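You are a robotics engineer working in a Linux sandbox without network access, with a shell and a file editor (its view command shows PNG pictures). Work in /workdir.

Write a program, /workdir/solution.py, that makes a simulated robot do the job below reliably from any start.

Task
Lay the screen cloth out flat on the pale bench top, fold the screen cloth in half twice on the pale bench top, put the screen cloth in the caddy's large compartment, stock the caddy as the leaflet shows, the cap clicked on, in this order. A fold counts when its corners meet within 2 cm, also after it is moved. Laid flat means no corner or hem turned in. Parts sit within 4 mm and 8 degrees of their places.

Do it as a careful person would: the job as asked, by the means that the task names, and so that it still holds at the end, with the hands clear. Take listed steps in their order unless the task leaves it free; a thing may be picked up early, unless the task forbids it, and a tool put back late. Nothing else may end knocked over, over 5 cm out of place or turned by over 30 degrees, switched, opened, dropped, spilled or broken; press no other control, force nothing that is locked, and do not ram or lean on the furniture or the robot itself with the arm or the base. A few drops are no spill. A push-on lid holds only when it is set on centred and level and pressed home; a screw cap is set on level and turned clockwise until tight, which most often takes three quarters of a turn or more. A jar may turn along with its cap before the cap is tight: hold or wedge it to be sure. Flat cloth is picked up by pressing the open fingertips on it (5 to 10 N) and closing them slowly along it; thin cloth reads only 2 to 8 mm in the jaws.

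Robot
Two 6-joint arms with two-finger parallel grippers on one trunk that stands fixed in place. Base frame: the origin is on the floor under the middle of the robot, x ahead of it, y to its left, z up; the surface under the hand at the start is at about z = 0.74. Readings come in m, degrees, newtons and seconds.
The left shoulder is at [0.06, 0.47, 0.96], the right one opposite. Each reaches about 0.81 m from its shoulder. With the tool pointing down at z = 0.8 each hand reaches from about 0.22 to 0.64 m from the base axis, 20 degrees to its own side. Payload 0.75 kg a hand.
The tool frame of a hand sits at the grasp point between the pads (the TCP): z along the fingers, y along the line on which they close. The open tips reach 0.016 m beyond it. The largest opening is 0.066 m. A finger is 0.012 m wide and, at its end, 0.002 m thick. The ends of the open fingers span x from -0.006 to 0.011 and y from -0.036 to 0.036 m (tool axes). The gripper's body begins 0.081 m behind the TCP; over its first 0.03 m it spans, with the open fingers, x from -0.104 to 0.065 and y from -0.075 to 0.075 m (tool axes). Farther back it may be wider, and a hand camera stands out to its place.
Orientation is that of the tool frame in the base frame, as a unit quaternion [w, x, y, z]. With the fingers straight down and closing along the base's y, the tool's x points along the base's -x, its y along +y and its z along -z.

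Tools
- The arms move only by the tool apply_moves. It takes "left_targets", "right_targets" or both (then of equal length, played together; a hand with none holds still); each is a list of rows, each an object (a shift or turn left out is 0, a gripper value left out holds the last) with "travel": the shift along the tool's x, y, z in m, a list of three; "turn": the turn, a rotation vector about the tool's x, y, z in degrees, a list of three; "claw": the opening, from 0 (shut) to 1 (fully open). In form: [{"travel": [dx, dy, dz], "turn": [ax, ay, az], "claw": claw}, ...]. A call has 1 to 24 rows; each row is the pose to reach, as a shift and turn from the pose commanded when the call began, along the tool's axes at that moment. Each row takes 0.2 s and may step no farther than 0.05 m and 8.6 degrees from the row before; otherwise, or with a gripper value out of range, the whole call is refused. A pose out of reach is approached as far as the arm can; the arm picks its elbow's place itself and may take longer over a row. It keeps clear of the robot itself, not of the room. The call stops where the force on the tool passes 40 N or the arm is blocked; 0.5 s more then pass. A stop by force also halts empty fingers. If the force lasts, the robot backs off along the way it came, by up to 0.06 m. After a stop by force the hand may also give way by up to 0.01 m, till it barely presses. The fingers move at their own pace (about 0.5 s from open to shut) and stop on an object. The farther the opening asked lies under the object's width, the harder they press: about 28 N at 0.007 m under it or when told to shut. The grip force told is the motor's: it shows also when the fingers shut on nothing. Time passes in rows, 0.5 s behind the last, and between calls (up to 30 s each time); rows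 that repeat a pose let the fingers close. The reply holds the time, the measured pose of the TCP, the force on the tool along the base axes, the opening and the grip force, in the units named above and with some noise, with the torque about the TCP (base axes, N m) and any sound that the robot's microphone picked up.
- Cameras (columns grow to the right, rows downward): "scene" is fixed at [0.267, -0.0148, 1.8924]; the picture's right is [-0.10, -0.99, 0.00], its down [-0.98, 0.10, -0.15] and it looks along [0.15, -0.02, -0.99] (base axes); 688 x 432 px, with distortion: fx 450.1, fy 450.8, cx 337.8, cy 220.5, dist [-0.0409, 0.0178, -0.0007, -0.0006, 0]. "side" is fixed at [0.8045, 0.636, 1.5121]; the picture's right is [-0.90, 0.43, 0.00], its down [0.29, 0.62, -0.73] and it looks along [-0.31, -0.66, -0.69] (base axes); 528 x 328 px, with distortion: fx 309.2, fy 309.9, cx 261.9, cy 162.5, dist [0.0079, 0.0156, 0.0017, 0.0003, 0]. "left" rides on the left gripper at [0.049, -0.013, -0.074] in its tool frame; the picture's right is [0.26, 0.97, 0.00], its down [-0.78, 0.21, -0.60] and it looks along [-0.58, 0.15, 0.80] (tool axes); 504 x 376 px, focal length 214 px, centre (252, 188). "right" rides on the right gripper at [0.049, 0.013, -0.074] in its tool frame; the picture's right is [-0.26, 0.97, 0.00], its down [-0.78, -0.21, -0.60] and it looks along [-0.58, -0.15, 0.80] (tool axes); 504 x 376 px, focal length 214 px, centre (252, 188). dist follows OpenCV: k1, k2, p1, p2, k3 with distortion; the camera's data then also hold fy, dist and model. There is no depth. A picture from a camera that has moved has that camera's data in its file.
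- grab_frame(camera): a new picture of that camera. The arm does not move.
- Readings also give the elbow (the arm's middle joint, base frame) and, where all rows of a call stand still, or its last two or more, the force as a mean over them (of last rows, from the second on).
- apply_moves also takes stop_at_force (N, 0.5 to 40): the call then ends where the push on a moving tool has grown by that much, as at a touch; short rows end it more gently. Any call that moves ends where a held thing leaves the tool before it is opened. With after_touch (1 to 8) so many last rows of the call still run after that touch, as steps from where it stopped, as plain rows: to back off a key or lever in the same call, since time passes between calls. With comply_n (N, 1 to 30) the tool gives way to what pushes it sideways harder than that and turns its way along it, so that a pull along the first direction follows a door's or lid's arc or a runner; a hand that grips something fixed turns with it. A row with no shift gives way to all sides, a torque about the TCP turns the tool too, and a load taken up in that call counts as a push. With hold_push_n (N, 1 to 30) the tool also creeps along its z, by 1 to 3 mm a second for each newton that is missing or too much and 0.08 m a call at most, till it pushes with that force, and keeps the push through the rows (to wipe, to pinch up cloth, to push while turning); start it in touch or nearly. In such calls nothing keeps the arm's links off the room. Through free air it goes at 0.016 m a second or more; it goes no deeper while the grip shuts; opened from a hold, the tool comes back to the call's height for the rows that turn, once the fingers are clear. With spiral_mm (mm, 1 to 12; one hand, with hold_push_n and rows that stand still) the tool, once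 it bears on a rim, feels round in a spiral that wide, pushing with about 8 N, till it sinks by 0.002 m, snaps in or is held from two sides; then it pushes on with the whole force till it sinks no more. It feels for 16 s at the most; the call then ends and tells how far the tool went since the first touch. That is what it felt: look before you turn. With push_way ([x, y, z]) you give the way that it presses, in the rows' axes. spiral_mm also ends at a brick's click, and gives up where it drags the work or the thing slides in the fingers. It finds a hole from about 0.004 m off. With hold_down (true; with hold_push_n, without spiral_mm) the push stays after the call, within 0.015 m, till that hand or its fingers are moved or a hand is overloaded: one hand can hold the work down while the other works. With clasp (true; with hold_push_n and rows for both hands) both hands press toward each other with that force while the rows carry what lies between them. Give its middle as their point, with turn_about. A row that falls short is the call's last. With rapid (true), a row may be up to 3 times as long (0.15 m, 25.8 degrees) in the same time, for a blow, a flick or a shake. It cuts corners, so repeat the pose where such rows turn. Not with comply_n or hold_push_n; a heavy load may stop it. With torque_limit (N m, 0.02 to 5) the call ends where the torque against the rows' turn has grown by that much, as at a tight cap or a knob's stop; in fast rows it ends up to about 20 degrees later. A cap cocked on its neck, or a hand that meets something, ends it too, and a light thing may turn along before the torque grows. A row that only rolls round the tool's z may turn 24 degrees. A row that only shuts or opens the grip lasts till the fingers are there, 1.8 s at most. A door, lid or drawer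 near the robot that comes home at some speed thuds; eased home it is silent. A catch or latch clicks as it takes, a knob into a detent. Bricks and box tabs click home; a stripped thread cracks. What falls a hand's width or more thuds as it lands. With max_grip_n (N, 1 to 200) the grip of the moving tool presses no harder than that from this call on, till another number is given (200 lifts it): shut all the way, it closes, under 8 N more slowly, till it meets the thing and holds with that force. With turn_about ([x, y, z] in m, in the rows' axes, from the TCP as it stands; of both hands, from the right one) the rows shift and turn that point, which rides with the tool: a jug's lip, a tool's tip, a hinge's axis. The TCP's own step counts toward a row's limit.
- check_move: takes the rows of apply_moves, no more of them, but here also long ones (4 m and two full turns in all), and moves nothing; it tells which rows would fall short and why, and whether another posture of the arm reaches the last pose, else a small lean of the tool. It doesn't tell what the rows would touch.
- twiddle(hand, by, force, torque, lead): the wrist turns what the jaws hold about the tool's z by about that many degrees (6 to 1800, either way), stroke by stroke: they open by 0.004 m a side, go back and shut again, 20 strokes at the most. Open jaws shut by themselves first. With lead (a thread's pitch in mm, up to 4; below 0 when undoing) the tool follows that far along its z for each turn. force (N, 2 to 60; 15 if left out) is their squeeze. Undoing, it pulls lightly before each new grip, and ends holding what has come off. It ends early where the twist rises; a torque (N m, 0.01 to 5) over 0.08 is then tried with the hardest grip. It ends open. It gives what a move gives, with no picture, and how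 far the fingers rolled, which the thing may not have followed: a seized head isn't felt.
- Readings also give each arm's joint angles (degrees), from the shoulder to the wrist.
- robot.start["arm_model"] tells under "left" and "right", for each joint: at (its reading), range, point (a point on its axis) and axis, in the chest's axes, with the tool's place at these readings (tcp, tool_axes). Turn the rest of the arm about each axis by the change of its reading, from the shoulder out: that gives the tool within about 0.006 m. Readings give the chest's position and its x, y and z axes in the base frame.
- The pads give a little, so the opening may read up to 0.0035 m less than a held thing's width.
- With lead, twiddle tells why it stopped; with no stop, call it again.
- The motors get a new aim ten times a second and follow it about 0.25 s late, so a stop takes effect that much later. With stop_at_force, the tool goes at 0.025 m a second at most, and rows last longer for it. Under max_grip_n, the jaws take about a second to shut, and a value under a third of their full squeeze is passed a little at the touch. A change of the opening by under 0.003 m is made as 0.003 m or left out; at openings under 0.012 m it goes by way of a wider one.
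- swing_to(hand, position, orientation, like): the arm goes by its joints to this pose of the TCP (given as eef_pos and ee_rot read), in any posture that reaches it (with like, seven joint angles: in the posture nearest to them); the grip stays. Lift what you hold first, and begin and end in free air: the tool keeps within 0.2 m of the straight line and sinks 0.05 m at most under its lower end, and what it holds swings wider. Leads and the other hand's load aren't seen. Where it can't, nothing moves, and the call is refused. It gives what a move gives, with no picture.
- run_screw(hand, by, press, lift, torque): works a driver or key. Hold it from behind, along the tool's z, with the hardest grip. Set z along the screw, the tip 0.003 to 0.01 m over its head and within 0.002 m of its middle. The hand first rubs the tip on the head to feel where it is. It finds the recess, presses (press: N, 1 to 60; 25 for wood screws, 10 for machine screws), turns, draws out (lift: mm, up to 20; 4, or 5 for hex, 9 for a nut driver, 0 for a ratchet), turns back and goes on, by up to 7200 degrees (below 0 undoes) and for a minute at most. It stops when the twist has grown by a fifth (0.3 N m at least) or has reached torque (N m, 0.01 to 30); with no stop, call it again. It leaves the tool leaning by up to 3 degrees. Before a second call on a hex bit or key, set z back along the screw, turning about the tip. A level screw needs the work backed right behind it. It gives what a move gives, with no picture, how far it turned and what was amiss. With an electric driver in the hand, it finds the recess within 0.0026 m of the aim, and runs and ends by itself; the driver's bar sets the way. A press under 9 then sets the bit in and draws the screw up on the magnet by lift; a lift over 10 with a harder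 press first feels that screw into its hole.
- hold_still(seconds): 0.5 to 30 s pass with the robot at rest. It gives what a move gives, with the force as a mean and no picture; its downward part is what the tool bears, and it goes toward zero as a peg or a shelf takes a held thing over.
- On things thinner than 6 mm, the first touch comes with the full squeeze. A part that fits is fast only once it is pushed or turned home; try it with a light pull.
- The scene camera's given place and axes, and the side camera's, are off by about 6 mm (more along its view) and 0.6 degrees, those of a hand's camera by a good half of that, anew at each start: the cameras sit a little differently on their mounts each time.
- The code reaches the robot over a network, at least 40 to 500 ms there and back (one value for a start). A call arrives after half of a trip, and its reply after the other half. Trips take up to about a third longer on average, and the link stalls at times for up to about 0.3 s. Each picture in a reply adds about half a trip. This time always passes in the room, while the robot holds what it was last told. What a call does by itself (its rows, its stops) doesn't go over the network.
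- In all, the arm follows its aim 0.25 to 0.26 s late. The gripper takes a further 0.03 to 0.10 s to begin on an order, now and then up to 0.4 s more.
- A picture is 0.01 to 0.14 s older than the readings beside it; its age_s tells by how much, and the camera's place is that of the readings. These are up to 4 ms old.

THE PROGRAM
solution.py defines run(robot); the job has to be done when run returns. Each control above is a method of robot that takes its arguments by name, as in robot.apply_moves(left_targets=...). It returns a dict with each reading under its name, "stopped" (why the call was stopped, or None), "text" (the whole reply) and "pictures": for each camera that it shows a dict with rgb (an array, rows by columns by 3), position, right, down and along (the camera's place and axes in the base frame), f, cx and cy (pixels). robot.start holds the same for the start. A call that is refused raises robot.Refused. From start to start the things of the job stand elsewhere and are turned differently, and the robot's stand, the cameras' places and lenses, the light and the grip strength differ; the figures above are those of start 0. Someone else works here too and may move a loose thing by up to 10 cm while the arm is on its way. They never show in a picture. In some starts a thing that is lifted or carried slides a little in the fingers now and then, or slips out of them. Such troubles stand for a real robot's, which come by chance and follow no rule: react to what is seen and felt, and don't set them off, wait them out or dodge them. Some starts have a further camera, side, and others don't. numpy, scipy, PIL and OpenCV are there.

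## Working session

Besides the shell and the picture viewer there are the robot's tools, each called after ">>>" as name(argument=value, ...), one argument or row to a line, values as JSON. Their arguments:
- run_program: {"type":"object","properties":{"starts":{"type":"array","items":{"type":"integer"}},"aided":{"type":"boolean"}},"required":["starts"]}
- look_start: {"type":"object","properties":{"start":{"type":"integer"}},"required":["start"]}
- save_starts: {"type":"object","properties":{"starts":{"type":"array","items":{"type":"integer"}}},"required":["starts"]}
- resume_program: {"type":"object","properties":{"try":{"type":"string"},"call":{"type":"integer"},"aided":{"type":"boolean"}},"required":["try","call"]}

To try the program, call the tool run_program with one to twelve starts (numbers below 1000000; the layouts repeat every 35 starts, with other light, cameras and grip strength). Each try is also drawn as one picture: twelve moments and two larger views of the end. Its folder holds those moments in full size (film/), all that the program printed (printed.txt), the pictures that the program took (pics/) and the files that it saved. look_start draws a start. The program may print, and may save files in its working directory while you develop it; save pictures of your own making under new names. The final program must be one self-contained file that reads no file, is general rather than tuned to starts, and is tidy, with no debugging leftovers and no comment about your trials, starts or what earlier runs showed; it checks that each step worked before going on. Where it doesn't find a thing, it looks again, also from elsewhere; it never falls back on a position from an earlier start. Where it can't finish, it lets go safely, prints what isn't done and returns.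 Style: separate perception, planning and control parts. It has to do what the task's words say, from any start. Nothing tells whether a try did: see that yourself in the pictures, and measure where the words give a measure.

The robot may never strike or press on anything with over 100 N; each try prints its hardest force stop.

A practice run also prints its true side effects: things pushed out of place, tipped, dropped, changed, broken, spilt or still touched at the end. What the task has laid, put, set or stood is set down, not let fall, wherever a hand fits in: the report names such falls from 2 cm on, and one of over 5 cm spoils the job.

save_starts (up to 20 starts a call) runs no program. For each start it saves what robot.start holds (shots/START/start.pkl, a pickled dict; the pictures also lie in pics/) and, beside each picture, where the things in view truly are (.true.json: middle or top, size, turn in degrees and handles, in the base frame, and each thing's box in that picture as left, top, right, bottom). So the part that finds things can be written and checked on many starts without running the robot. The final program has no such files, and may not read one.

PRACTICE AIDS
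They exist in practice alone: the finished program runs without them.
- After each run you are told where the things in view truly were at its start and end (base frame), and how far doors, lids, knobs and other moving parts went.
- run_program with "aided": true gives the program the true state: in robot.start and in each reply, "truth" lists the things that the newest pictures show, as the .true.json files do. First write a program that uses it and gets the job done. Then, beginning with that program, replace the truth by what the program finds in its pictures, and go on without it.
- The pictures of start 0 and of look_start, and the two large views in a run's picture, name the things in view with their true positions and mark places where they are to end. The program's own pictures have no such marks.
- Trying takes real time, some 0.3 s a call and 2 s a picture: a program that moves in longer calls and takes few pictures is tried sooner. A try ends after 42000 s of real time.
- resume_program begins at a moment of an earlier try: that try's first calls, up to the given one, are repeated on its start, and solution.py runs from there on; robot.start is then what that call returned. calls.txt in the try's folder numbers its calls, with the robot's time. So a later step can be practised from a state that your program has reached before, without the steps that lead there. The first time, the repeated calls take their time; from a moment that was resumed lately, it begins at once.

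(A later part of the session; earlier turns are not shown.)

```bash
cd /workdir; diff src_ctx18/34_plan_folds.py src/34_plan_folds.py; diff src_ctx18/64_fold_jobs.py src/64_fold_jobs.py; diff src_ctx18/51_cloth_skills.py src/51_cloth_skills.py; cd dev; python3 f2.py 084
```

```text
11c11,12
< RIDGE_LIFT, RIDGE_DRAWS = 0.015, (0.035, 0.026) # how high and how far the doubled cloth is drawn, so that it rises in a ridge
---
> RIDGE_LIFT = 0.015                            # how high the doubled cloth is drawn, so that it rises in a ridge,
> RIDGE_DRAWS = (0.035, 0.026)                  # and how far
97c98
<         first = Pinch(fold + 0.015 * inward, yaw, tilt, 0.046)
---
>         first = Pinch(fold + 0.015 * inward + 0.0012 * direction(yaw + 90), yaw, tilt, 0.046)
124c125
< def plan_spine_draw(errors, bench, stations):
---
> def plan_spine_draw(errors, bench, stations, tries):
130c131
<         closing = [slanted(spine + (0.024 - out) * inward, max(0.003 + up, 0.007), way, roll)
---
>         closing = [slanted(spine + (0.024 + 0.005 * min(tries, 2) - out) * inward, max(0.003 + up, 0.007), way, roll)
24,27d23
<     look_at_cloth(rig, bench)
<     mid_hook(bench)  #D
<     if lies_folded(bench.cloth, 2, leeway=0.01):
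<         draw_by_spine(rig, bench, UP_TO_CADDY)
31c27
<     closing, path = needed(plan_spine_draw(rig.errors["right"], bench, stations))
---
>     closing, path = needed(plan_spine_draw(rig.errors["right"], bench, stations, rig.arms["right"].misses))
38a35,46
> def even_out(rig, bench):
>     draw_by_spine(rig, bench, UP_TO_CADDY)
>     look_at_cloth(rig, bench)
>     mid_hook(bench)  #D
>     for strokes in range(3):
>         corner = bench.cloth.corner_towards(direction(bench.caddy.yaw + 45))[0]
>         if not lies_folded(bench.cloth, 2) or peek(rig, bench, corner)[0] < FOLDED_RISE + 0.001 * strokes:
>             return
>         if strokes == 2 or not stroke_corner(rig, bench, corner):
>             raise Mishap("the top corner stands off the others")
> 
> 
50c58,59
<     ("fold it in half again", fold_again, lambda bench: lies_folded(bench.cloth, 2) and lies_clear(bench)),
---
>     ("fold it in half again", fold_again, lambda bench: lies_folded(bench.cloth, 2, leeway=0.008)),
>     ("make its corners meet", even_out, lambda bench: lies_folded(bench.cloth, 2) and lies_clear(bench)),
51a52
>     rig.stow(*(side for side in SIDES if side not in grips))
88c89
<     rig.travel({side: poses[0].shifted(UP * 0.14)}, openings={side: SCOOP_WIDTHS[0]})
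---
>     rig.fetch(side, poses[0].shifted(UP * 0.14), SCOOP_WIDTHS[0])
91a93,95
>     arm = rig.arms[side]
>     arm.misses = arm.misses + 1 if arm.width < FOUR_LAYERS else 0
>     film(rig, "scoop", [side, "side"])  #D
41 356 [383.8, -30.6] -17 [35, -2] [[346.7, -56.5], [460.3, -74.5]] -99: P40 h36 h36/40 
      u [142 149 149 145] v [67 55 63 61] z [1 1 8 13] max 14 top 0.759 share 1.01 [150.4, 151.4]
      u [145 153 151 148] v [68 56 63 61] z [1 1 8 13] max 14 top 0.76 share 1.02 [150.4, 152.1] OK
43 255 [384.4, -45.6] -27 [30, -7] [[338.0, -73.7], [448.0, -107.3]] -107: P30 h27 h27/42 
      u [147 153 154 149] v [54 47 57 60] z [1 1 7 7] max 15 top 0.764 share 1.04 [155.0, 156.0]
      u [148 154 153 149] v [63 56 65 68] z [1 1 8 8] max 14 top 0.763 share 1.06 [155.6, 156.3]
43 683 [387.7, -46.1] -26 [30, -7] [[338.0, -73.7], [448.0, -107.3]] -107: P23 h23 h23/30 
      u [159 89 110 164] v [66 -78 -64 71] z [2 6 1 9] max 167 top 0.784 share 1.45 [175.2, 253.4]
      u [144 113 130 148] v [45 -112 -93 51] z [2 6 1 9] max 167 top 0.784 share 1.45 [175.2, 253.4]
43 857 [382.0, -45.8] -26 [30, -7] [[338.0, -73.7], [448.0, -107.3]] -107: P80 h27 h27/27 
      u [135 140 167 142] v [63 -177 -10 57] z [1 5 1 4] max 240 top 0.778 share 1.34 [165.5, 242.0]
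      u [135 140 167 142] v [64 -177 -9 57] z [1 5 1 4] max 240 top 0.778 share 1.34 [166.1, 241.7]
44 343 [405.0, -42.1] -25 [30, -7] [[371.5, -71.7], [481.5, -105.3]] -107: P47 h47 h47/47 
      u [142 149 152 145] v [70 62 66 64] z [1 1 2 5] max 10 top 0.754 share 1.01 [149.4, 151.9]
      u [144 150 153 145] v [72 65 69 66] z [1 1 2 5] max 10 top 0.754 share 1.02 [149.5, 154.1] OK
46 306 [379.8, -1.1] -34 [30, -7] [[344.7, -79.5], [458.3, -97.5]] -99: P52 h52 h49/47 
      u [141 149 152 147] v [76 69 70 65] z [1 6 8 18] max 21 top 0.761 share 1.03 [151.3, 152.9]
      u [143 151 155 148] v [75 69 70 66] z [1 6 8 18] max 20 top 0.761 share 1.04 [153.1, 154.2] OK
46 560 [380.8, -1.9] -35 [30, -7] [[344.7, -79.5], [458.3, -97.5]] -99: P44 h42 h42/44 
      u [144 149 152 148] v [73 70 67 68] z [1 5 11 12] max 14 top 0.754 share 1.03 [150.5, 153.4]
      u [148 152 154 148] v [73 69 67 68] z [1 5 11 12] max 13 top 0.755 share 1.03 [150.3, 154.0] OK
47 331 [399.5, -43.0] -25 [30, -7] [[344.5, -96.7], [454.5, -130.3]] -107: P34 h31 h31/43 
      u [143 156 155 148] v [67 60 62 70] z [4 3 6 17] max 19 top 0.759 share 1.02 [149.4, 153.2]
      u [147 159 158 150] v [67 59 62 70] z [4 3 6 16] max 19 top 0.758 share 1.03 [150.4, 154.3] OK
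47 806 [402.7, -44.0] -25 [30, -7] [[344.5, -96.7], [454.5, -130.3]] -107: P34 h34 h34/43 
      u [142 151 151 149] v [64 64 64 66] z [1 1 7 12] max 13 top 0.755 share 1.00 [148.1, 151.2]
      u [146 154 154 150] v [64 65 65 68] z [1 1 8 12] max 12 top 0.754 share 1.01 [148.4, 152.5] OK
48 341 [386.1, -56.6] -26 [30, -7] [[365.7, -84.0], [479.3, -102.0]] -99: P50 h47 h47/53 
      u [135 144 145 132] v [74 65 71 66] z [2 4 6 14] max 16 top 0.761 share 1.01 [149.3, 151.2]
      u [136 144 146 133] v [73 64 69 63] z [2 4 6 14] max 17 top 0.758 share 1.03 [149.8, 153.2] OK
48 657 [385.0, -60.0] -27 [30, -7] [[365.7, -84.0], [479.3, -102.0]] -99: P31 h31 h31/90 
      u [124 180 182 147] v [69 -33 -55 54] z [4 1 1 1] max 138 top 0.776 share 1.23 [185.6, 189.7]
      u [124 180 182 147] v [70 -33 -55 54] z [4 1 1 1] max 138 top 0.776 share 1.23 [185.6, 189.7]
50 937 [392.0, -20.9] -34 [30, -7] [[357.2, -94.5], [470.8, -112.5]] -99: P32 h32 h32/42 
      u [132 135 149 138] v [75 49 67 57] z [1 1 2 19] max 26 top 0.759 share 1.03 [153.0, 153.2]
      u [136 139 151 138] v [76 50 67 58] z [1 1 4 20] max 26 top 0.76 share 1.04 [152.5, 155.1] OK
51 677 [395.4, -55.6] -26 [30, -7] [[373.7, -81.5], [487.3, -99.5]] -99: P48 h44 h44/115 
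      u [125 143 168 156] v [70 63 27 47] z [1 1 1 10] max 61 top 0.757 share 1.11 [166.5, 167.3]
      u [125 143 168 156] v [70 63 27 47] z [1 1 1 10] max 61 top 0.757 share 1.11 [166.0, 168.3]
51 930 [396.2, -54.6] -27 [30, -7] [[373.7, -81.5], [487.3, -99.5]] -99: P44 h44 h44/67 
      u [132 143 144 144] v [66 65 62 62] z [5 3 4 11] max 14 top 0.758 share 1.01 [149.1, 151.7]
      u [144 153 150 144] v [64 62 60 61] z [1 1 4 12] max 14 top 0.759 share 1.00 [148.5, 152.5] OK
56 706 [405.0, -48.3] -27 [30, -7] [[382.0, -71.7], [492.0, -105.3]] -107: P32 h28 h28/42 
      u [130 151 147 142] v [66 55 59 50] z [1 3 18 8] max 25 top 0.764 share 0.98 [147.8, 153.9]
      u [138 154 150 144] v [63 53 59 51] z [1 4 18 8] max 22 top 0.761 share 1.01 [149.9, 157.1]
64 528 [430.2, -66.2] -18 [35, -2] [[407.0, -84.2], [517.0, -117.8]] -107: P47 h47 h47/44 
      u [145 147 152 148] v [70 63 66 64] z [1 6 9 16] max 16 top 0.757 share 1.03 [152.3, 152.5]
      u [147 149 153 147] v [74 67 70 67] z [1 7 10 17] max 17 top 0.757 share 1.03 [151.0, 153.5] OK
67 415 [395.7, -29.5] -18 [40, 3] [[380.2, -56.5], [493.8, -74.5]] -99: P21 h21 h21/60 
      u [150 167 141 142] v [49 37 75 77] z [1 1 1 9] max 48 top 0.767 share 1.07 [162.0, 172.6]
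      u [150 167 141 142] v [49 37 75 77] z [1 1 1 9] max 48 top 0.767 share 1.07 [161.7, 172.5]
```

```bash
cd /workdir/dev; python3 f2.py 103 | cut -c1-150 | awk '/^[0-9]/{print; n=0; next} n++==0{print}'; diff ../src_ctx20/34_plan_folds.py ../src/34_plan_folds.py;  diff ../src_ctx20/51_cloth_skills.py ../src/51_cloth_skills.py; cat a42.py; python3 a42.py 104
```

```text
70 374 [390.0, -30.0] -34 [30, -7] [[361.0, -86.2], [471.0, -119.8]] -107: P42 h29 h29/40 
      u [132 152 157 147] v [75 64 61 62] z [1 1 2 5] max 29 top 0.761 share 1.03 [154.1, 155.1] OK
70 646 [396.4, -44.7] -26 [30, -7] [[361.0, -86.2], [471.0, -119.8]] -107: P53 h20 h20/43 
      u [146 162 167 147] v [60 50 49 67] z [1 1 2 9] max 28 top 0.768 share 1.07 [155.7, 164.7] OK
70 1081 [393.2, -36.6] -35 [30, -7] [[361.0, -86.2], [471.0, -119.8]] -107: P32 h31 h31/0 
71 364 [411.9, -52.5] -26 [30, -7] [[392.0, -69.7], [502.0, -103.3]] -107: P34 h34 h34/40 
      u [131 144 144 137] v [66 60 56 62] z [1 1 3 3] max 16 top 0.757 share 0.99 [148.3, 151.5] OK
71 955 [411.7, -53.4] -26 [30, -7] [[392.0, -69.7], [502.0, -103.3]] -107: P47 h47 h47/49 
      u [129 133 143 142] v [74 65 59 63] z [1 9 10 11] max 22 top 0.759 share 1.02 [150.7, 154.5] OK
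72 267 [384.8, -6.2] -34 [30, -7] [[348.7, -79.5], [462.3, -97.5]] -99: P54 h34 h34/41 
      u [133 146 148 144] v [69 63 58 64] z [1 5 6 10] max 19 top 0.757 share 1.01 [149.3, 154.2] OK
72 625 [380.1, -1.8] -34 [30, -7] [[348.7, -79.5], [462.3, -97.5]] -99: P48 h44 h44/48 
      u [121 148 149 158] v [81 63 57 46] z [1 1 2 10] max 52 top 0.764 share 1.04 [157.9, 162.2]
75 258 [378.9, -0.6] -34 [30, -7] [[338.7, -77.5], [452.3, -95.5]] -99: P22 h22 h22/84 
      u [149 142 171 147] v [59 61 49 74] z [1 2 4 5] max 35 top 0.761 share 1.12 [163.2, 167.7]
75 524 [373.3, -1.5] -34 [30, -7] [[338.7, -77.5], [452.3, -95.5]] -99: P53 h36 h36/43 
      u [143 151 192 150] v [67 59 -14 60] z [1 1 1 2] max 95 top 0.761 share 1.15 [169.5, 190.2]
75 1110 [374.6, -4.8] -35 [30, -7] [[338.7, -77.5], [452.3, -95.5]] -99: P77 h22 h22/31 
      u [150 130 189 131] v [75 -45 -86 92] z [1 2 1 1] max 187 top 0.792 share 1.28 [165.6, 231.7]
84 551 [394.0, -19.8] -34 [30, -7] [[371.7, -81.5], [485.3, -99.5]] -99: P45 h42 h42/38 
      u [134 137 161 142] v [76 71 49 56] z [1 8 1 8] max 38 top 0.759 share 1.06 [155.6, 159.4]
93 488 [377.6, 1.7] -34 [30, -7] [[305.2, -75.5], [418.8, -93.5]] -99: P67 h32 h32/58 
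      u [137 153 155 146] v [79 74 71 75] z [1 3 7 7] max 21 top 0.756 share 1.02 [150.8, 155.4] OK
98 437 [382.7, -7.6] -34 [30, -7] [[346.7, -81.5], [460.3, -99.5]] -99: P33 h33 h33/48 
      u [132 156 153 148] v [72 62 61 71] z [1 2 6 11] max 26 top 0.769 share 1.01 [149.9, 153.6] OK
100 308 [386.2, -25.3] -35 [30, -7] [[363.7, -90.0], [477.3, -108.0]] -99: P37 h31 h31/41 
      u [138 145 147 147] v [79 76 71 73] z [2 7 7 9] max 13 top 0.754 share 1.02 [150.6, 152.9] OK
100 838 [384.0, -24.9] -35 [30, -7] [[363.7, -90.0], [477.3, -108.0]] -99: P34 h32 h32/0 
101 720 [377.0, -6.0] -35 [30, -7] [[344.7, -79.5], [458.3, -97.5]] -99: P46 h46 h46/41 
      u [136 152 152 148] v [71 66 61 65] z [8 3 10 23] max 21 top 0.763 share 1.01 [148.6, 152.8] OK
104 480 [383.1, -2.1] -36 [30, -7] [[311.2, -79.5], [424.8, -97.5]] -99: P19 h19 h19/0 
104 788 [381.7, -4.9] -33 [30, -7] [[311.2, -79.5], [424.8, -97.5]] -99: P65 h32 h32/0 
11c11
< RIDGE_LIFT = 0.03                             # how high the doubled cloth is drawn, so that it rises in a ridge,
---
> RIDGE_LIFT = 0.015                            # how high the doubled cloth is drawn, so that it rises in a ridge,
98c98
<         first = Pinch(fold + 0.015 * inward, yaw, tilt, 0.046)
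---
>         first = Pinch(fold + 0.015 * inward + 0.0012 * direction(yaw + 90), yaw, tilt, 0.046)
100c100
<         grips = {"left": replace(first, place=drawn), "right": Pinch(drawn + RIDGE_SPAN * inward, yaw, tilt - 37, 0.042, roll=roll)}
---
>         grips = {"left": replace(first, place=drawn), "right": Pinch(drawn + RIDGE_SPAN * inward, yaw, tilt - 37, 0.04, roll=roll)}
51a52
>     rig.stow(*(side for side in SIDES if side not in grips))
81c82
<     rig.move(side, grip.above(0.012), speed=0.08)
---
>     rig.move(side, grip.above(0.01), speed=0.08)
88c89
<     rig.travel({side: poses[0].shifted(UP * 0.14)}, openings={side: SCOOP_WIDTHS[0]})
---
>     rig.fetch(side, poses[0].shifted(UP * 0.14), SCOOP_WIDTHS[0])
from a23 import *
for run in sys.argv[1:]:
  for d in sorted(glob.glob('/workdir/runs/%s_start*'%run)):
    L=open(d+'/log.txt').read().split('\n'); last=None
    for i,l in enumerate(L):
        if m:=re.search(r'\] f(\d+) area',l): last=int(m[1])
        if m:=re.search(r'DID k \[(.*)\]',l):
            p=np.array(eval(m[1]))/1000; out=''
            for f in (last,last+1):
                g=glob.glob(d+'/c*_f%d.pkl'%f)
                if not g: continue
                D=pickle.load(open(g[0],'rb')); o=Outline(D['outline']); C=np.array(D['truth']['screen cloth']['own_corners'])
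                F=o.full_corners(); c=F[length(F-p).argmin()]; k=length(C[:,:2]-c).argmin(); u=unit(c-o.middle)
                out+=' | c%d miss %4.1f in %3.0f side %3.0f z %2.0f'%(k,-1000*o.depth(c)[0],1000*(c-C[k,:2])@u,1000*(c-C[k,:2])@[-u[1],u[0]],1000*C[k,2]-740)
            print(d.split('/')[-1],'f%-3d'%last,out)
104_start108 f30   | c3 miss  4.1 in   2 side  -3 z  1 | c3 miss  6.6 in   5 side  -4 z  1
104_start108 f31   | c3 miss  6.6 in   5 side  -4 z  1 | c3 miss 15.7 in  12 side  -5 z  1
104_start108 f32   | c3 miss 15.7 in  12 side  -5 z  1 | c3 miss 17.0 in  14 side  -7 z  1
104_start108 f33   | c0 miss  2.7 in  -1 side  -3 z  8 | c0 miss  0.4 in  -2 side  -2 z  6
104_start108 f39   | c0 miss  1.8 in  -0 side   3 z  2 | c0 miss  3.8 in   1 side  -1 z  1
104_start108 f40   | c0 miss  3.8 in   1 side  -1 z  1 | c0 miss  4.1 in   1 side  -3 z  2
104_start108 f41   | c0 miss  4.1 in   1 side  -3 z  2 | c0 miss  2.6 in   0 side  -4 z  1
104_start108 f42   | c3 miss  3.1 in   0 side   1 z 11 | c3 miss  3.7 in   1 side   5 z  5
104_start108 f49   | c3 miss  3.9 in   2 side   1 z  1 | c3 miss 13.6 in  11 side  -0 z  1
104_start108 f50   | c3 miss 13.6 in  11 side  -0 z  1 | c3 miss 13.8 in  12 side  -2 z  1
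104_start108 f51   | c3 miss 13.8 in  12 side  -2 z  1 | c3 miss 15.3 in  15 side  -2 z  1
104_start109 f7    | c2 miss  2.9 in   3 side  -4 z 14 | c2 miss  1.7 in  -2 side  -1 z  2
104_start122 f21   | c2 miss  3.8 in  -0 side   2 z  1 | c2 miss  5.8 in   2 side   2 z  1
104_start122 f22   | c2 miss  5.8 in   2 side   2 z  1 | c2 miss  6.6 in   4 side   1 z  1
104_start122 f23   | c2 miss  6.6 in   4 side   1 z  1 | c2 miss  7.0 in   4 side  -0 z  1
104_start122 f30   | c3 miss  4.0 in   0 side   3 z  6 | c3 miss  7.5 in   3 side   3 z  1
104_start122 f31   | c3 miss  7.5 in   3 side   3 z  1 | c3 miss  9.2 in   6 side   2 z  1
104_start122 f32   | c3 miss  9.2 in   6 side   2 z  1 | c3 miss 17.3 in  14 side   5 z  1
104_start122 f38   | c3 miss 14.6 in  13 side  -2 z 20 | c3 miss  4.9 in   2 side  -0 z  9
104_start122 f39   | c3 miss  4.9 in   2 side  -0 z  9 | c3 miss  5.8 in   3 side  -2 z  8
104_start124 f33   | c1 miss  3.0 in  -3 side  -3 z  1 | c1 miss  0.3 in  -7 side  -3 z  1
104_start124 f34   | c1 miss  0.3 in  -7 side  -3 z  1 | c1 miss  0.2 in  -6 side  -3 z  1
104_start124 f35   | c1 miss  0.2 in  -6 side  -3 z  1 | c1 miss -1.4 in  -9 side  -5 z  1
104_start124 f41   | c1 miss  2.5 in  -4 side  -0 z  1 | c1 miss  3.2 in  -3 side  -0 z  1
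104_start124 f42   | c1 miss  3.2 in  -3 side  -0 z  1 | c1 miss  5.6 in  -1 side   0 z  1
104_start124 f43   | c1 miss  5.6 in  -1 side   0 z  1 | c1 miss  9.3 in   3 side  -0 z  1
104_start124 f44   | c3 miss  6.6 in  13 side   5 z 11 | c3 miss  8.4 in  11 side   5 z  5
104_start124 f52   | c0 miss 14.0 in  19 side   1 z 15 | c1 miss 12.2 in  16 side  -6 z  8
104_start125 f7    | c1 miss  8.3 in   8 side  -1 z  9 | c1 miss  7.0 in   5 side  -1 z  5
104_start125 f12   | c1 miss  4.3 in   2 side   1 z  7 | c1 miss  7.2 in   5 side   0 z  5
104_start125 f31   | c3 miss  5.4 in   2 side   1 z  8 | c3 miss 12.9 in   8 side   3 z  5
104_start125 f60   | c0 miss  4.8 in   5 side  -0 z 11 | c0 miss  4.4 in   5 side  -2 z 11
104_start125 f61   | c0 miss  4.4 in   5 side  -2 z 11 | c0 miss  4.5 in   4 side  -2 z 11
104_start125 f62   | c0 miss  4.5 in   4 side  -2 z 11 | c0 miss  4.3 in   5 side  -2 z 11
104_start127 f26   | c3 miss  5.6 in   1 side   0 z 10 | c3 miss  0.7 in  -4 side  -2 z  4
104_start130 f6    | c0 miss  0.1 in   2 side   6 z  8 | c0 miss  1.8 in   3 side   4 z  9
104_start130 f7    | c0 miss  1.8 in   3 side   4 z  9 | c0 miss  2.5 in   0 side  13 z 13
104_start130 f8    | c0 miss  2.5 in   0 side  13 z 13 | c0 miss -2.1 in  -4 side   5 z 13
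104_start130 f14   | c1 miss  4.5 in   9 side  -3 z  3 | c1 miss 15.7 in  18 side  -3 z  1
104_start130 f15   | c1 miss 15.7 in  18 side  -3 z  1 | c1 miss 19.5 in  20 side  -3 z  1
104_start130 f16   | c1 miss 19.5 in  20 side  -3 z  1 | c1 miss 20.9 in  43 side  -4 z  1
104_start130 f24   | c1 miss 19.5 in  21 side  -4 z 17 | c1 miss  2.8 in  -6 side   2 z  7
104_start131 f8    | c3 miss  6.6 in   8 side   3 z 12 | c3 miss  6.2 in   4 side   1 z  3
104_start131 f38   | c1 miss  6.0 in   4 side  -4 z 16 | c1 miss  2.9 in  -5 side -11 z  1
104_start131 f39   | c3 miss  5.5 in   5 side   5 z 10 | c3 miss  4.9 in   0 side   4 z  4
104_start131 f49   | c0 miss  5.6 in   4 side   3 z  9 | c0 miss  2.6 in   1 side   0 z  7
104_start131 f50   | c2 miss  5.1 in   2 side   1 z 10 | c2 miss  6.4 in   2 side   1 z  5
104_start131 f57   | c3 miss 14.9 in  12 side  -4 z 17 | c3 miss  6.1 in   4 side  -7 z  1
104_start132 f17   | c0 miss -1.0 in  -6 side -12 z 12 | c0 miss -3.8 in  -9 side -10 z  8
104_start132 f18   | c2 miss  5.0 in  -2 side   1 z  1 | c2 miss  3.6 in  -4 side   2 z  1
104_start132 f60   | c3 miss  5.0 in   7 side   1 z 10 | c3 miss  4.5 in   6 side  -1 z  9
104_start138 f11   | c0 miss  0.0 in  -7 side   1 z 15 | c0 miss -0.4 in  -7 side  -1 z 11
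104_start138 f12   | c0 miss -0.4 in  -7 side  -1 z 11 | c0 miss -3.8 in -10 side   0 z  6
104_start138 f17   | c2 miss  4.9 in   2 side  -0 z  2 | c2 miss  7.0 in   4 side   0 z  1
104_start138 f30   | c0 miss  1.2 in  -7 side  -3 z  8 | c0 miss -1.3 in  -8 side   0 z  2
104_start138 f52   | c2 miss  7.4 in   5 side   2 z 13 | c2 miss  4.4 in   1 side   3 z  1
104_start75 f13   | c2 miss  5.8 in  -1 side   6 z 11 | c2 miss 10.3 in   3 side   7 z  8
104_start75 f14   | c0 miss  1.2 in   5 side  -5 z 14 | c0 miss  2.4 in   6 side  -5 z  9
104_start75 f15   | c0 miss  2.4 in   6 side  -5 z  9 | c0 miss  3.0 in   6 side  -6 z  9
104_start75 f16   | c1 miss 25.4 in  44 side  -7 z  5 | c1 miss -1.6 in  -7 side -10 z 12
104_start75 f17   | c1 miss -1.6 in  -7 side -10 z 12 | c1 miss  0.2 in -10 side -13 z  6
104_start75 f22   | c1 miss -0.9 in  -6 side -11 z  3 | c1 miss  1.2 in   3 side -22 z  1
104_start75 f28   | c2 miss  4.2 in  -3 side   3 z 11 | c2 miss  9.1 in   1 side   3 z  6
104_start75 f35   | c3 miss  5.5 in  -0 side   7 z 17 | c3 miss 12.5 in   4 side   8 z  4
104_start75 f48   | c2 miss  4.2 in  -2 side   1 z 11 | c2 miss  7.7 in  -0 side   4 z  5
104_start75 f49   | c1 miss  2.4 in  -3 side -19 z  8 | c1 miss  0.8 in  -7 side -13 z  7
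```

```bash
cd /workdir/dev; cat > a60.py <<'E'
import sys,glob,re,numpy as np
R=[]
for run in sys.argv[1:]:
  for d in sorted(glob.glob('/workdir/runs/%s_start*'%run)):
    for l in open(d+'/log.txt'):
        if '] sharp' in l: sh=eval(re.search(r'sharp (\[.*?\])',l)[1])
        if m:=re.search(r'\[(\d+) .*RISE (\S+) true (\[.*?\]) pointed (\w+) in (\[.*?\]) lack (\S+) yaw (\S+) share (\S+)',l):
            if float(m[8])>0.5: R.append((d[23:],int(m[1]),float(m[2]),max(eval(m[3]) or [-1]),m[4],sorted(sh),float(m[6]),m[7]))
print(len(R))
for r in sorted(R,key=lambda r:r[3]):
    if r[2]>9 or r[3]>9: print(*r)
E
python3 a60.py 104
```

```text
245
108 529 31.6 1.0 True [53.5, 89.5] 4.0 -119
108 544 32.0 1.0 True [65.0, 89.0] 6.4 -119
108 559 36.7 1.0 True [63.0, 89.5] 15.5 -119
108 692 32.9 1.0 True [58.5, 89.5] 3.4 -116
108 838 33.6 1.0 True [59.0, 89.5] 3.6 -117
108 853 37.8 1.0 True [65.0, 89.5] 13.2 -117
108 869 38.1 1.0 True [65.5, 89.5] 13.3 -117
122 396 32.1 1.0 True [54.0, 89.5] 3.8 -119
122 411 31.8 1.0 True [62.5, 89.5] 5.8 -119
122 426 32.5 1.0 True [62.5, 89.5] 6.5 -119
122 560 35.9 1.0 True [20.5, 64.5] 7.1 -129
122 577 35.3 1.0 True [20.5, 62.0] 9.0 -130
124 200 27.3 1.0 False [0.0, 64.5] 1.6 148
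124 527 27.9 1.0 True [62.5, 73.0] 3.0 150
124 541 26.2 1.0 True [60.5, 71.0] -0.1 150
124 555 26.2 1.0 True [61.5, 69.5] -0.2 150
124 652 27.6 1.0 True [54.5, 81.5] 1.9 152
124 666 27.4 1.0 True [63.5, 72.5] 2.2 152
124 680 28.5 1.0 True [64.0, 66.0] 5.0 151
125 237 24.9 1.0 False [0.0, 61.0] 1.9 143
125 757 29.3 1.0 False [0.0, 55.5] 6.6 143
125 840 29.3 1.0 False [0.0, 56.0] 6.4 142
125 1084 31.5 1.0 False [0.0, 63.0] 10.8 140
130 366 34.8 1.0 True [56.0, 75.5] 15.3 -121
130 381 39.1 1.0 True [64.0, 83.0] 18.9 -120
132 404 32.0 1.0 True [69.5, 89.5] 4.9 -115
132 419 31.8 1.0 False [2.0, 76.5] 3.3 -115
132 503 33.1 1.0 False [0.0, 56.5] 3.1 -118
132 841 30.0 1.0 False [0.0, 37.5] 1.6 142
132 963 30.5 1.0 False [0.0, 68.5] 3.7 149
138 544 36.8 1.0 False [0.0, 15.5] 4.6 -137
75 339 30.0 1.0 False [0.0, 58.0] 4.8 142
75 822 29.6 1.0 False [0.0, 61.0] 4.7 139
108 674 32.2 2.0 True [36.0, 57.0] 2.1 -115
108 709 33.1 2.0 True [54.5, 89.5] 4.1 -116
138 304 33.7 2.0 False [0.0, 61.5] 2.1 141
122 538 25.4 3.0 False [0.0, 56.0] -0.4 140
127 249 26.6 3.0 False [11.0, 65.5] 4.3 150
130 350 32.1 3.0 True [57.0, 86.0] 4.4 -121
75 496 16.0 3.0 True [17.0, 31.5] -1.0 -52
112 192 32.0 4.0 False [0.0, 58.5] 3.1 140
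125 327 27.3 4.0 False [0.0, 56.5] 3.3 141
125 610 28.7 4.0 False [0.0, 55.0] 4.2 142
138 1007 10.4 4.0 False [6.5, 27.5] 1.0 -48
75 713 10.9 4.0 False [5.5, 24.5] 12.3 48
75 818 9.9 4.0 False [3.5, 24.5] 11.1 50
125 260 40.2 5.0 False [8.0, 67.5] 6.9 -111
125 350 37.8 5.0 False [0.0, 72.0] 7.4 -113
138 899 35.8 5.0 False [0.0, 59.5] 6.1 148
122 543 32.6 6.0 True [14.5, 50.0] 3.9 -129
130 501 32.1 6.0 False [0.0, 53.5] 3.8 141
108 196 35.8 7.0 False [0.0, 69.0] 4.9 138
125 332 9.5 7.0 True [14.0, 29.0] 4.3 -112
75 490 25.7 7.0 False [0.0, 4.0] 2.3 -140
108 576 9.6 8.0 True [18.0, 26.0] 3.0 -44
122 706 25.2 8.0 False [0.0, 63.5] 5.4 -119
125 615 11.5 8.0 True [14.5, 32.0] 5.3 -112
130 227 9.6 8.0 True [24.0, 27.5] -0.1 132
132 398 30.9 8.0 False [0.0, 51.5] 3.7 138
132 498 10.0 8.0 False [10.5, 11.0] 7.1 137
138 551 9.4 8.0 True [14.5, 27.5] 1.1 -48
138 1111 37.7 8.0 False [0.0, 36.0] 4.0 -116
75 335 9.1 8.0 True [15.5, 16.5] 10.2 53
75 939 13.7 8.0 True [22.0, 27.0] 2.3 -45
122 691 10.8 9.0 True [15.0, 35.0] 4.6 -119
125 242 41.5 9.0 True [14.5, 66.5] 8.2 -111
130 241 13.4 9.0 True [25.5, 33.0] 1.6 131
131 496 31.1 9.0 False [0.0, 57.5] 7.5 142
131 897 10.5 9.0 True [14.0, 22.0] 5.4 104
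75 361 10.6 9.0 True [20.0, 25.0] 2.5 -127
75 378 10.3 9.0 True [20.5, 23.5] 2.6 -128
127 479 12.5 10.0 True [20.5, 24.0] 6.0 137
131 725 9.1 10.0 True [15.0, 17.5] 5.5 -44
131 926 10.0 10.0 True [19.5, 26.0] 4.9 -57
75 722 32.2 10.0 False [0.0, 55.5] 3.4 -131
75 827 7.3 10.0 False [9.5, 10.5] 3.5 -128
75 928 32.5 10.0 False [0.0, 65.5] 8.9 138
108 669 41.9 11.0 False [0.0, 69.5] 14.8 138
108 727 11.7 11.0 True [19.5, 30.5] 3.1 -41
124 699 10.0 11.0 True [13.0, 20.0] 6.6 -31
125 1089 38.9 11.0 True [54.5, 88.0] 4.3 -115
125 1105 38.4 11.0 True [52.5, 89.5] 4.0 -115
125 1121 36.9 11.0 True [50.5, 87.5] 4.3 -115
138 285 12.7 11.0 True [23.0, 26.0] -0.2 50
75 320 11.8 11.0 True [23.0, 24.0] 5.8 53
75 581 12.3 11.0 True [21.0, 25.0] 3.9 47
75 909 11.4 11.0 True [20.5, 22.0] 3.9 48
131 234 12.0 12.0 True [14.5, 25.0] 6.7 44
131 799 13.8 12.0 False [10.0, 24.0] 7.8 133
132 379 11.2 12.0 True [13.0, 18.5] -1.0 48
132 959 12.6 12.0 True [16.5, 26.0] 2.3 59
75 400 12.2 12.0 True [18.0, 19.5] -1.6 -38
75 605 33.9 12.0 False [0.0, 67.0] 6.0 -132
130 255 19.0 13.0 True [21.0, 27.0] 2.3 131
138 880 13.8 13.0 True [25.0, 27.0] 7.3 58
109 236 13.6 14.0 True [26.5, 29.0] 2.8 -45
75 344 13.9 14.0 True [26.0, 28.0] 1.4 -127
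122 534 11.1 15.0 False [10.5, 13.0] 14.7 52
138 270 15.7 15.0 True [22.0, 34.0] 0.3 50
131 700 18.3 16.0 True [25.5, 26.0] 6.0 135
130 512 12.8 17.0 False [6.5, 12.0] 19.3 -39
131 1035 20.2 17.0 True [18.5, 27.0] 14.8 136
75 698 17.5 17.0 True [21.5, 24.5] 5.5 48
122 676 19.0 20.0 True [19.0, 27.0] 14.5 -119
109 812 21.3 24.0 False [9.0, 10.0] 16.3 -134
```

```bash
cd /workdir/dev; cat a50.py | head -20; cat a55.py; cat > a61.py <<'E'
from a50 import *
from PIL import Image
ims=[]
for s,n in [(108,529),(122,560),(124,200),(124,527),(130,366),(75,490),(125,242),(138,544)]:
    d=pickle.load(open('/workdir/runs/104_start%d/p%03d.pkl'%(s,n),'rb'))
    v=d['view']; V=View.__new__(View); V.rgb=v['rgb']; V.pose=Pose(v['place'],v['axes']); V.focal=v['focal']; V.centre=v['centre']; V.distortion=v['dist']; V.cache={}; V.hidden=v['hidden']; V.joints=None
    im=V.rgb.copy(); m=yellowness(V)>0.15; im[m]=im[m]//2+np.array([127,0,127],np.uint8)
    P=at_height(d['corner']+np.array([[-.04,-.036],[.05,-.036],[.05,.036],[-.04,.036]])@rot_z(heading(d['out']))[:2,:2].T,CLOTH_Z)
    cv2.polylines(im,[V.project(P).astype(np.int32)],True,(0,255,0)); ims.append(im[::1,::1])
Image.fromarray(np.vstack([np.hstack(ims[i:i+4]) for i in (0,4)])).resize((1600,597)).save('/workdir/view/a.png')
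E
rm -f ../view/a.png; python3 a61.py; cat ../src/20_percept_base.py
```

```text
from a23 import *
def loadp(f):
    d=pickle.load(open(f,'rb')); v=d['view']; V=View.__new__(View); V.rgb=v['rgb']; V.pose=Pose(v['place'],v['axes']); V.focal=v['focal']; V.centre=v['centre']; V.distortion=v['dist']; V.cache={}; V.hidden=v['hidden']; V.joints=None
    return V,d
def tipof(o,c,out):
    return int((o.points@out-(length(o.points-c)>0.05)).argmax())
if __name__=='__main__':
  for f in sorted(glob.glob('/workdir/runs/08[56]*/p*.pkl')):
    V,d=loadp(f); c,out=d['corner'],d['out']; S=Outline(d['outline']); t=time.time(); H=see_cloth(V,lambda p:np.ones(len(p))); t=time.time()-t
    C=np.array(d['truth']['screen cloth']['own_corners']); z=(C[length(C[:,:2]-c)<0.04,2]-0.74)*1000
    ks=(c-d['scene'][:2])@out/(d['scene'][2]-CLOTH_Z); kh=(c-V.pose.place[:2])@out/(V.pose.place[2]-CLOTH_Z)
    if H is None: print(f,'none'); continue
    i,j=tipof(S,c,out),tipof(H,c,out)
    os_,oh=(S.points[i]-S.full_corner(i))@out,(H.points[j]-H.full_corner(j))@out
    print(f[-25:],z.round(1),'ks %.2f kh %.2f os %.1f oh %.1f rel %.1f abs %.1f t %.2f'%(ks,kh,1000*os_,1000*oh,1000*(oh-os_)/(kh-ks),1000*(H.points[j]-S.points[i])@out/(kh-ks),t))
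from a50 import *
def mk(v):
    V=View.__new__(View); V.rgb=v['rgb']; V.pose=Pose(v['place'],v['axes']); V.focal=v['focal']; V.centre=v['centre']; V.distortion=v['dist']; V.cache={}; V.hidden=v['hidden']; V.joints=None; return V
def jut(view,corner,out,th=0.15):
    along,across=np.meshgrid(np.arange(-0.03,0.07,0.0005),np.arange(-0.03,0.0301,0.001))
    P=corner+along[...,None]*out+across[...,None]*np.array([-out[1],out[0]])
    y=sample(yellowness(view),view.project(at_height(P,CLOTH_Z)))
    return along[y>th].max(initial=-0.03)
R=[]
for f in sorted(glob.glob('/workdir/runs/10[23]*/p*.pkl')):
    V,d=loadp(f); c,out=d['corner'],d['out']; S=mk(d['sview'])
    C=np.array(d['truth']['screen cloth']['own_corners']); C=C[length(C[:,:2]-c)<0.05]; z=(C[:,2]-0.74)*1000
    k=[(c-v.pose.place[:2])@out/(v.pose.place[2]-CLOTH_Z) for v in (S,V)]
    j=[jut(v,c,out) for v in (S,V)]
    tj=[((v.on_plane(v.project(C),CLOTH_Z)[:,:2]-c)@out).max() for v in (S,V)]
    k2=[((c-v.pose.place[:2])@out+jj)/(v.pose.place[2]-CLOTH_Z) for v,jj in zip((S,V),j)]
    est=1000*(j[1]-j[0])/(k2[1]-k2[0])+2
    print(f[18:-4].ljust(15),'n',len(z),'z %4.1f est %5.1f err %5.1f | scene err %5.1f hand err %5.1f kh %.1f'%(z.max(),est,est-z.max(),1000*(j[0]-tj[0]),1000*(j[1]-tj[1]),k[1]))
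    if k[1]<1.7: R.append((z.max(),est))
R=np.array(R); m=R[:,0]>5.5; print((R[m,1]-R[m,0]).mean(),(R[m,1]-R[m,0]).std())


# ======================================================================================
# Perception: colours and edges
# ======================================================================================

def blur(image, sigma):
    return cv2.GaussianBlur(image.astype(np.float32, copy=False), (0, 0), sigma)


def disc(radius):
    size = 2 * max(int(round(radius)), 0) + 1
    return cv2.getStructuringElement(cv2.MORPH_ELLIPSE, (size, size))


def grow(mask, radius):
    return cv2.dilate(mask.astype(np.uint8), disc(radius)) > 0


def shrink(mask, radius):
    return cv2.erode(mask.astype(np.uint8), disc(radius)) > 0


def blobs(mask, smallest=1):
    """The connected parts of a mask, largest first."""
    count, labels, stats, _ = cv2.connectedComponentsWithStats(mask.astype(np.uint8))
    order = sorted(range(1, count), key=lambda i: -stats[i, cv2.CC_STAT_AREA])
    return [labels == i for i in order if stats[i, cv2.CC_STAT_AREA] >= smallest]


def log_colours(rgb, sigma):
    """log(red / green), log(green / blue) and log(green) of each pixel."""
    logs = np.log(blur(rgb, sigma) + 4)
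    return np.dstack([logs[..., 0] - logs[..., 1], logs[..., 1] - logs[..., 2], logs[..., 1]])


def wood_colour(view):
    """The log colour of the bench top: the commonest pale, warm colour where the bench has to be."""
    places = view.on_plane(np.dstack(np.indices(view.rgb.shape[:2])[::-1])[::2, ::2])
    values = log_colours(view.rgb, 1.0)[::2, ::2][(abs(places[..., :2] - [0.54, -0.12]) < [0.24, 0.54]).all(-1)]
    values = values[(values[:, 2] > np.log(90)) & (abs(values[:, 0] - 0.2) < 0.19) & (abs(values[:, 1] - 0.4) < 0.3)]
    if len(values) < 300:
        return np.array([0.18, 0.36, 5.05])
    counts, reds, blues = np.histogram2d(values[:, 0], values[:, 1], bins=[38, 30], range=[[0.01, 0.39], [0.1, 0.7]])
    i, j = np.unravel_index(blur(counts, 1.5).argmax(), counts.shape)
    near = (abs(values[:, 0] - reds[i] - 0.005) < 0.04) & (abs(values[:, 1] - blues[j] - 0.01) < 0.08)
    return np.median(values[near], axis=0)


def tints(view):
    """Log colours relative to the bench top, which takes out the light's and the camera's cast."""
    if "tints" not in view.cache:
        view.cache["tints"] = log_colours(view.rgb, 0.8) - wood_colour(view)
    return view.cache["tints"]


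def wood_mask(view):
    tint = tints(view)
    mask = ((tint[..., 0] / 0.085) ** 2 + (tint[..., 1] / 0.17) ** 2 < 1) & (tint[..., 2] > -0.5)
    return grow(shrink(grow(mask, 1), 2), 1)


def find_edges(image, pixels, normals, reach):
    """Where the image rises most along each normal, within reach pixels, and by how much a pixel."""
    steps = np.arange(-reach - 0.5, reach + 0.6, 0.5)
    slope = np.gradient(sample(image, pixels[:, None] + steps[:, None] * normals[:, None]), 0.5, axis=1)
    best = slope[:, 1:-1].argmax(1) + 1
    before, peak, after = (slope[np.arange(len(pixels)), best + k] for k in (-1, 0, 1))
    offset = steps[best] + 0.25 * np.clip((before - after) / (before - 2 * peak + after - 1e-9), -2, 2)
    return pixels + offset[:, None] * normals, np.where((peak >= before) & (peak >= after), peak, 0.0)


def normals_of(pixels, ahead):
    """Unit normals on the right-hand side of the steps from pixels to ahead, as the picture shows them."""
    along = unit(ahead - pixels)
    return np.stack([-along[..., 1], along[..., 0]], -1)
```

View /workdir/view/a.png

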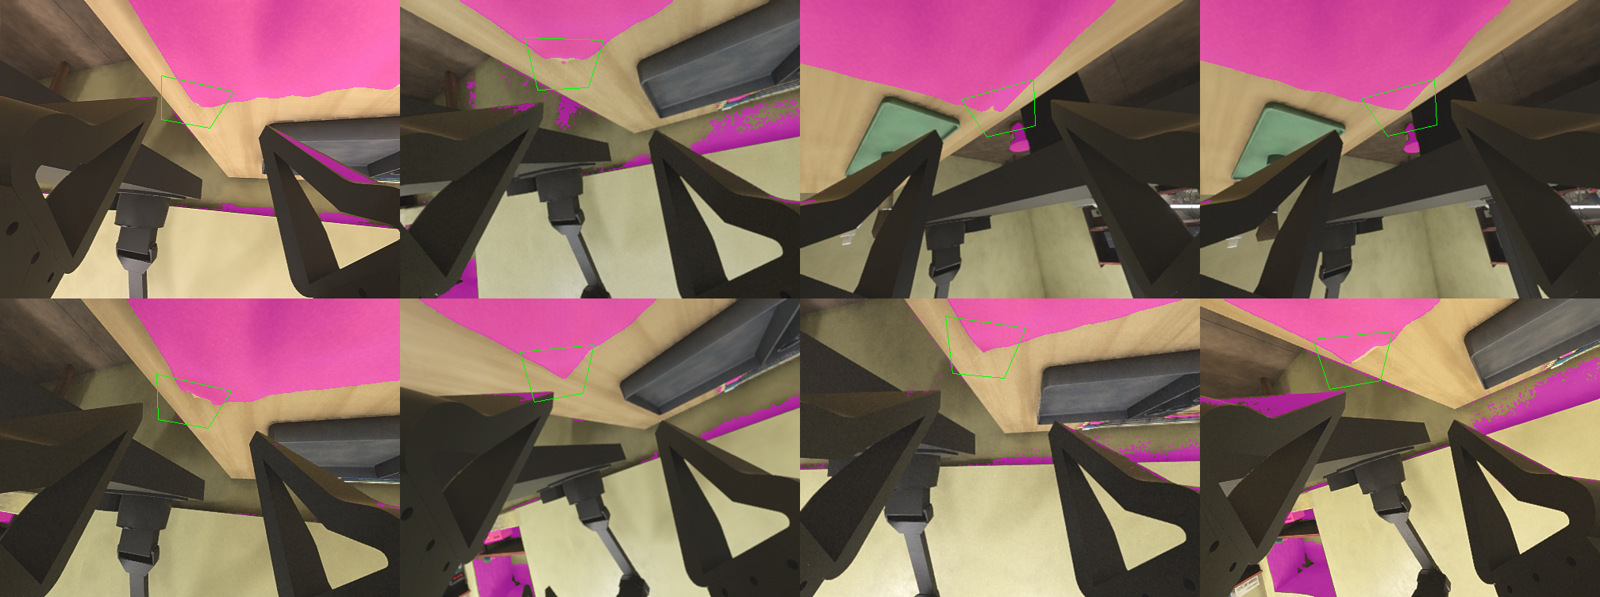

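```bash
cd /workdir/dev; cat > a62.py <<'E'
from a50 import *
def mk(v):
    V=View.__new__(View); V.rgb=v['rgb']; V.pose=Pose(v['place'],v['axes']); V.focal=v['focal']; V.centre=v['centre']; V.distortion=v['dist']; V.cache={}; V.hidden=v['hidden']; V.joints=None; return V
R=[]
for f in sorted(glob.glob('/workdir/runs/%s*/p*.pkl'%sys.argv[1])):
    V,d=loadp(f); c,out=d['corner'],d['out']; S=mk(d['sview']); o=Outline(d['outline'])
    C=np.array(d['truth']['screen cloth']['own_corners']); z=((C[length(C[:,:2]-c)<0.06,2]-0.74)*1000).max(initial=-1)
    got=[]; lib.log=lambda *a:got.append(a)
    r,p=corner_rise((S,V),c,heading(out)); R.append((round(z),f[23:-4],round(1000*r,1),bool(p),got[0][1:],'lack %.1f'%(-1000*o.depth(c)[0]),'%.2f'%o.share))
for r in sorted(R,key=lambda r:r[:3]):
    if r[0]>9 or r[2]>9: print(*r)
E
python3 - <<'E'
from ed import *
sub('src/22_cloth_view.py',("""    edges = np.array([np.where(sample(yellowness(view), view.project(places)) > 0.15, along, along[0]).max(0) for view in views])
""","""    cloths = [blobs((sample(yellowness(view), view.project(places)) > 0.15) | (along < -0.035))[0] for view in views]
    edges = np.where(cloths, along, along[0]).max(1)
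"""))
E
python3 build.py; python3 a62.py 104
```

```text
1 108/p853 10.5 True ([14, 14], [-10, 0], array([0.22, 1.49])) lack 13.2 0.97
1 108/p869 10.6 True ([14, 15], [-9, 1], array([0.22, 1.47])) lack 13.3 0.97
1 132/p841 14.8 True ([28, 19], [0, 19], array([0.06, 1.62])) lack 1.6 0.96
3 75/p496 16.0 True ([32, 17], [4, 20], array([0.38, 1.62])) lack -1.0 0.96
4 138/p1007 10.4 False ([27, 6], [2, 13], array([0.11, 1.59])) lack 1.0 0.98
4 75/p713 10.9 False ([24, 5], [-10, -1], array([0.3 , 1.44])) lack 12.3 0.98
4 75/p818 9.9 False ([24, 4], [-8, 0], array([0.3 , 1.46])) lack 11.2 0.98
6 130/p501 9.9 True ([24, 14], [-2, 8], array([0.24, 1.62])) lack 3.8 0.99
7 125/p332 9.5 True ([29, 14], [-2, 6], array([0.34, 1.5 ])) lack 4.3 0.99
7 130/p587 9.1 False ([11, 13], [-4, 6], array([-0.12,  1.59])) lack 6.6 0.26
8 108/p576 9.6 True ([18, 26], [-1, 10], array([0.06, 1.57])) lack 2.9 0.98
8 122/p706 9.5 True ([32, 22], [-3, 7], array([0.15, 1.62])) lack 5.4 0.99
8 125/p615 11.5 True ([32, 14], [-4, 6], array([0.32, 1.43])) lack 5.3 0.97
8 130/p227 9.6 True ([28, 24], [3, 12], array([0.22, 1.65])) lack -0.0 1.01
8 132/p398 10.0 True ([27, 11], [-3, 8], array([0.07, 1.56])) lack 3.8 0.97
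8 132/p498 9.7 False ([22, 10], [-5, 4], array([0.09, 1.52])) lack 7.2 0.99
8 138/p551 9.4 True ([27, 14], [3, 12], array([0.09, 1.58])) lack 1.1 0.99
8 75/p335 9.1 True ([16, 16], [-8, -1], array([0.3 , 1.45])) lack 10.2 0.96
8 75/p939 13.7 True ([27, 22], [2, 14], array([0.38, 1.6 ])) lack 2.4 0.96
9 122/p691 10.8 True ([35, 15], [-2, 10], array([0.16, 1.62])) lack 4.7 0.99
9 130/p241 13.4 True ([33, 26], [1, 16], array([0.22, 1.7 ])) lack 1.8 0.99
9 131/p496 9.3 True ([18, 17], [-6, 4], array([-0.05,  1.54])) lack 7.6 0.99
9 131/p897 10.5 True ([14, 22], [-2, 9], array([0.08, 1.56])) lack 5.4 0.95
9 75/p361 10.6 True ([25, 20], [-1, 11], array([0.06, 1.51])) lack 2.5 0.96
9 75/p378 10.3 True ([24, 20], [-1, 10], array([0.06, 1.5 ])) lack 2.9 0.96
10 127/p479 12.5 True ([20, 24], [-4, 13], array([-0.24,  1.66])) lack 6.0 0.97
10 131/p725 9.1 True ([17, 15], [-4, 4], array([0.29, 1.52])) lack 5.6 0.98
10 131/p926 10.0 True ([26, 20], [-3, 6], array([0.28, 1.5 ])) lack 4.9 0.95
10 75/p722 8.0 False ([12, 9], [-2, 5], array([0.05, 1.46])) lack 3.5 0.98
10 75/p827 7.3 False ([11, 10], [-3, 4], array([0.05, 1.44])) lack 3.7 0.98
10 75/p928 10.8 True ([12, 20], [-8, 4], array([-0.05,  1.5 ])) lack 8.9 0.96
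11 108/p669 7.9 True ([12, 13], [-13, -8], array([0.31, 1.42])) lack 14.8 0.98
11 108/p727 11.7 True ([30, 19], [-1, 12], array([0.04, 1.6 ])) lack 3.1 0.97
11 122/p775 8.5 False ([3, 16], [-2, 7], array([0.05, 1.6 ])) lack 2.8 0.26
11 124/p699 10.0 True ([20, 13], [-5, 2], array([0.49, 1.49])) lack 6.7 0.98
11 124/p805 11.4 False ([16, 5], [-10, 0], array([0.22, 1.47])) lack 12.3 0.26
11 125/p1089 12.3 True ([29, 15], [-2, 8], array([0.33, 1.4 ])) lack 4.6 0.98
11 125/p1105 12.4 True ([27, 18], [-1, 10], array([0.33, 1.44])) lack 4.2 0.98
11 125/p1121 12.7 True ([27, 16], [-1, 10], array([0.33, 1.46])) lack 4.4 0.98
11 132/p1049 10.4 True ([12, 20], [-3, 8], array([0.19, 1.53])) lack 4.5 0.26
11 138/p285 12.7 True ([26, 23], [6, 22], array([-0.01,  1.64])) lack -0.2 0.98
11 138/p390 7.6 False ([7, 15], [-4, 4], array([-0.13,  1.51])) lack 7.0 0.26
11 75/p320 11.8 True ([23, 24], [-4, 8], array([0.3 , 1.55])) lack 5.9 0.96
11 75/p581 12.3 True ([25, 21], [-3, 9], array([0.33, 1.56])) lack 4.3 0.99
11 75/p909 11.4 True ([20, 22], [-3, 8], array([0.32, 1.51])) lack 4.2 0.97
12 125/p417 11.3 True ([16, 11], [-3, 11], array([-0.02,  1.61])) lack 5.4 0.26
12 127/p564 12.5 False ([8, 17], [-7, 4], array([0.09, 1.24])) lack 8.3 0.26
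12 131/p234 12.0 True ([25, 14], [-5, 5], array([0.33, 1.5 ])) lack 6.7 0.97
12 131/p799 13.8 False ([24, 10], [-5, 12], array([-0.01,  1.61])) lack 7.9 0.99
12 132/p379 11.2 True ([19, 13], [8, 19], array([0.29, 1.63])) lack -1.0 0.98
12 132/p959 12.6 True ([16, 26], [0, 12], array([0.27, 1.58])) lack 2.2 0.99
12 138/p1178 11.2 True ([12, 14], [-1, 13], array([-0.13,  1.57])) lack 3.6 0.26
12 75/p400 12.2 True ([18, 20], [5, 16], array([0.4 , 1.59])) lack -1.6 0.97
12 75/p605 12.4 True ([19, 26], [-4, 9], array([0.03, 1.47])) lack 6.1 0.97
13 130/p255 19.0 True ([21, 27], [2, 27], array([0.21, 1.8 ])) lack 2.4 0.97
13 138/p880 13.8 True ([25, 27], [-5, 12], array([0.01, 1.59])) lack 7.3 0.98
14 109/p236 13.6 True ([29, 26], [-1, 13], array([0.38, 1.66])) lack 2.7 0.99
14 75/p344 13.9 True ([26, 28], [0, 16], array([0.06, 1.52])) lack 1.6 0.96
15 122/p534 11.1 False ([13, 10], [-12, -2], array([0.15, 1.51])) lack 14.7 0.99
15 124/p790 16.1 True ([15, 13], [-12, 5], array([0.22, 1.52])) lack 14.4 0.26
15 132/p1034 15.0 True ([15, 22], [-3, 14], array([0.18, 1.6 ])) lack 4.8 0.25
15 138/p270 15.7 True ([34, 22], [4, 26], array([-0.02,  1.68])) lack 0.4 0.97
16 131/p700 18.3 True ([26, 26], [-4, 22], array([-0.02,  1.65])) lack 6.0 0.99
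17 130/p512 12.8 False ([12, 6], [-17, -4], array([0.11, 1.49])) lack 19.3 0.99
17 131/p1035 20.2 True ([18, 27], [-14, 14], array([-0.02,  1.6 ])) lack 15.0 0.99
17 138/p375 15.7 True ([20, 16], [-2, 20], array([-0.13,  1.61])) lack 4.9 0.26
17 75/p698 17.5 True ([24, 22], [-3, 16], array([0.31, 1.62])) lack 5.6 0.99
20 122/p676 19.0 True ([27, 19], [-8, 16], array([0.15, 1.68])) lack 14.6 0.98
24 109/p812 21.3 False ([10, 9], [-11, 17], array([0.13, 1.66])) lack 16.3 0.97
```

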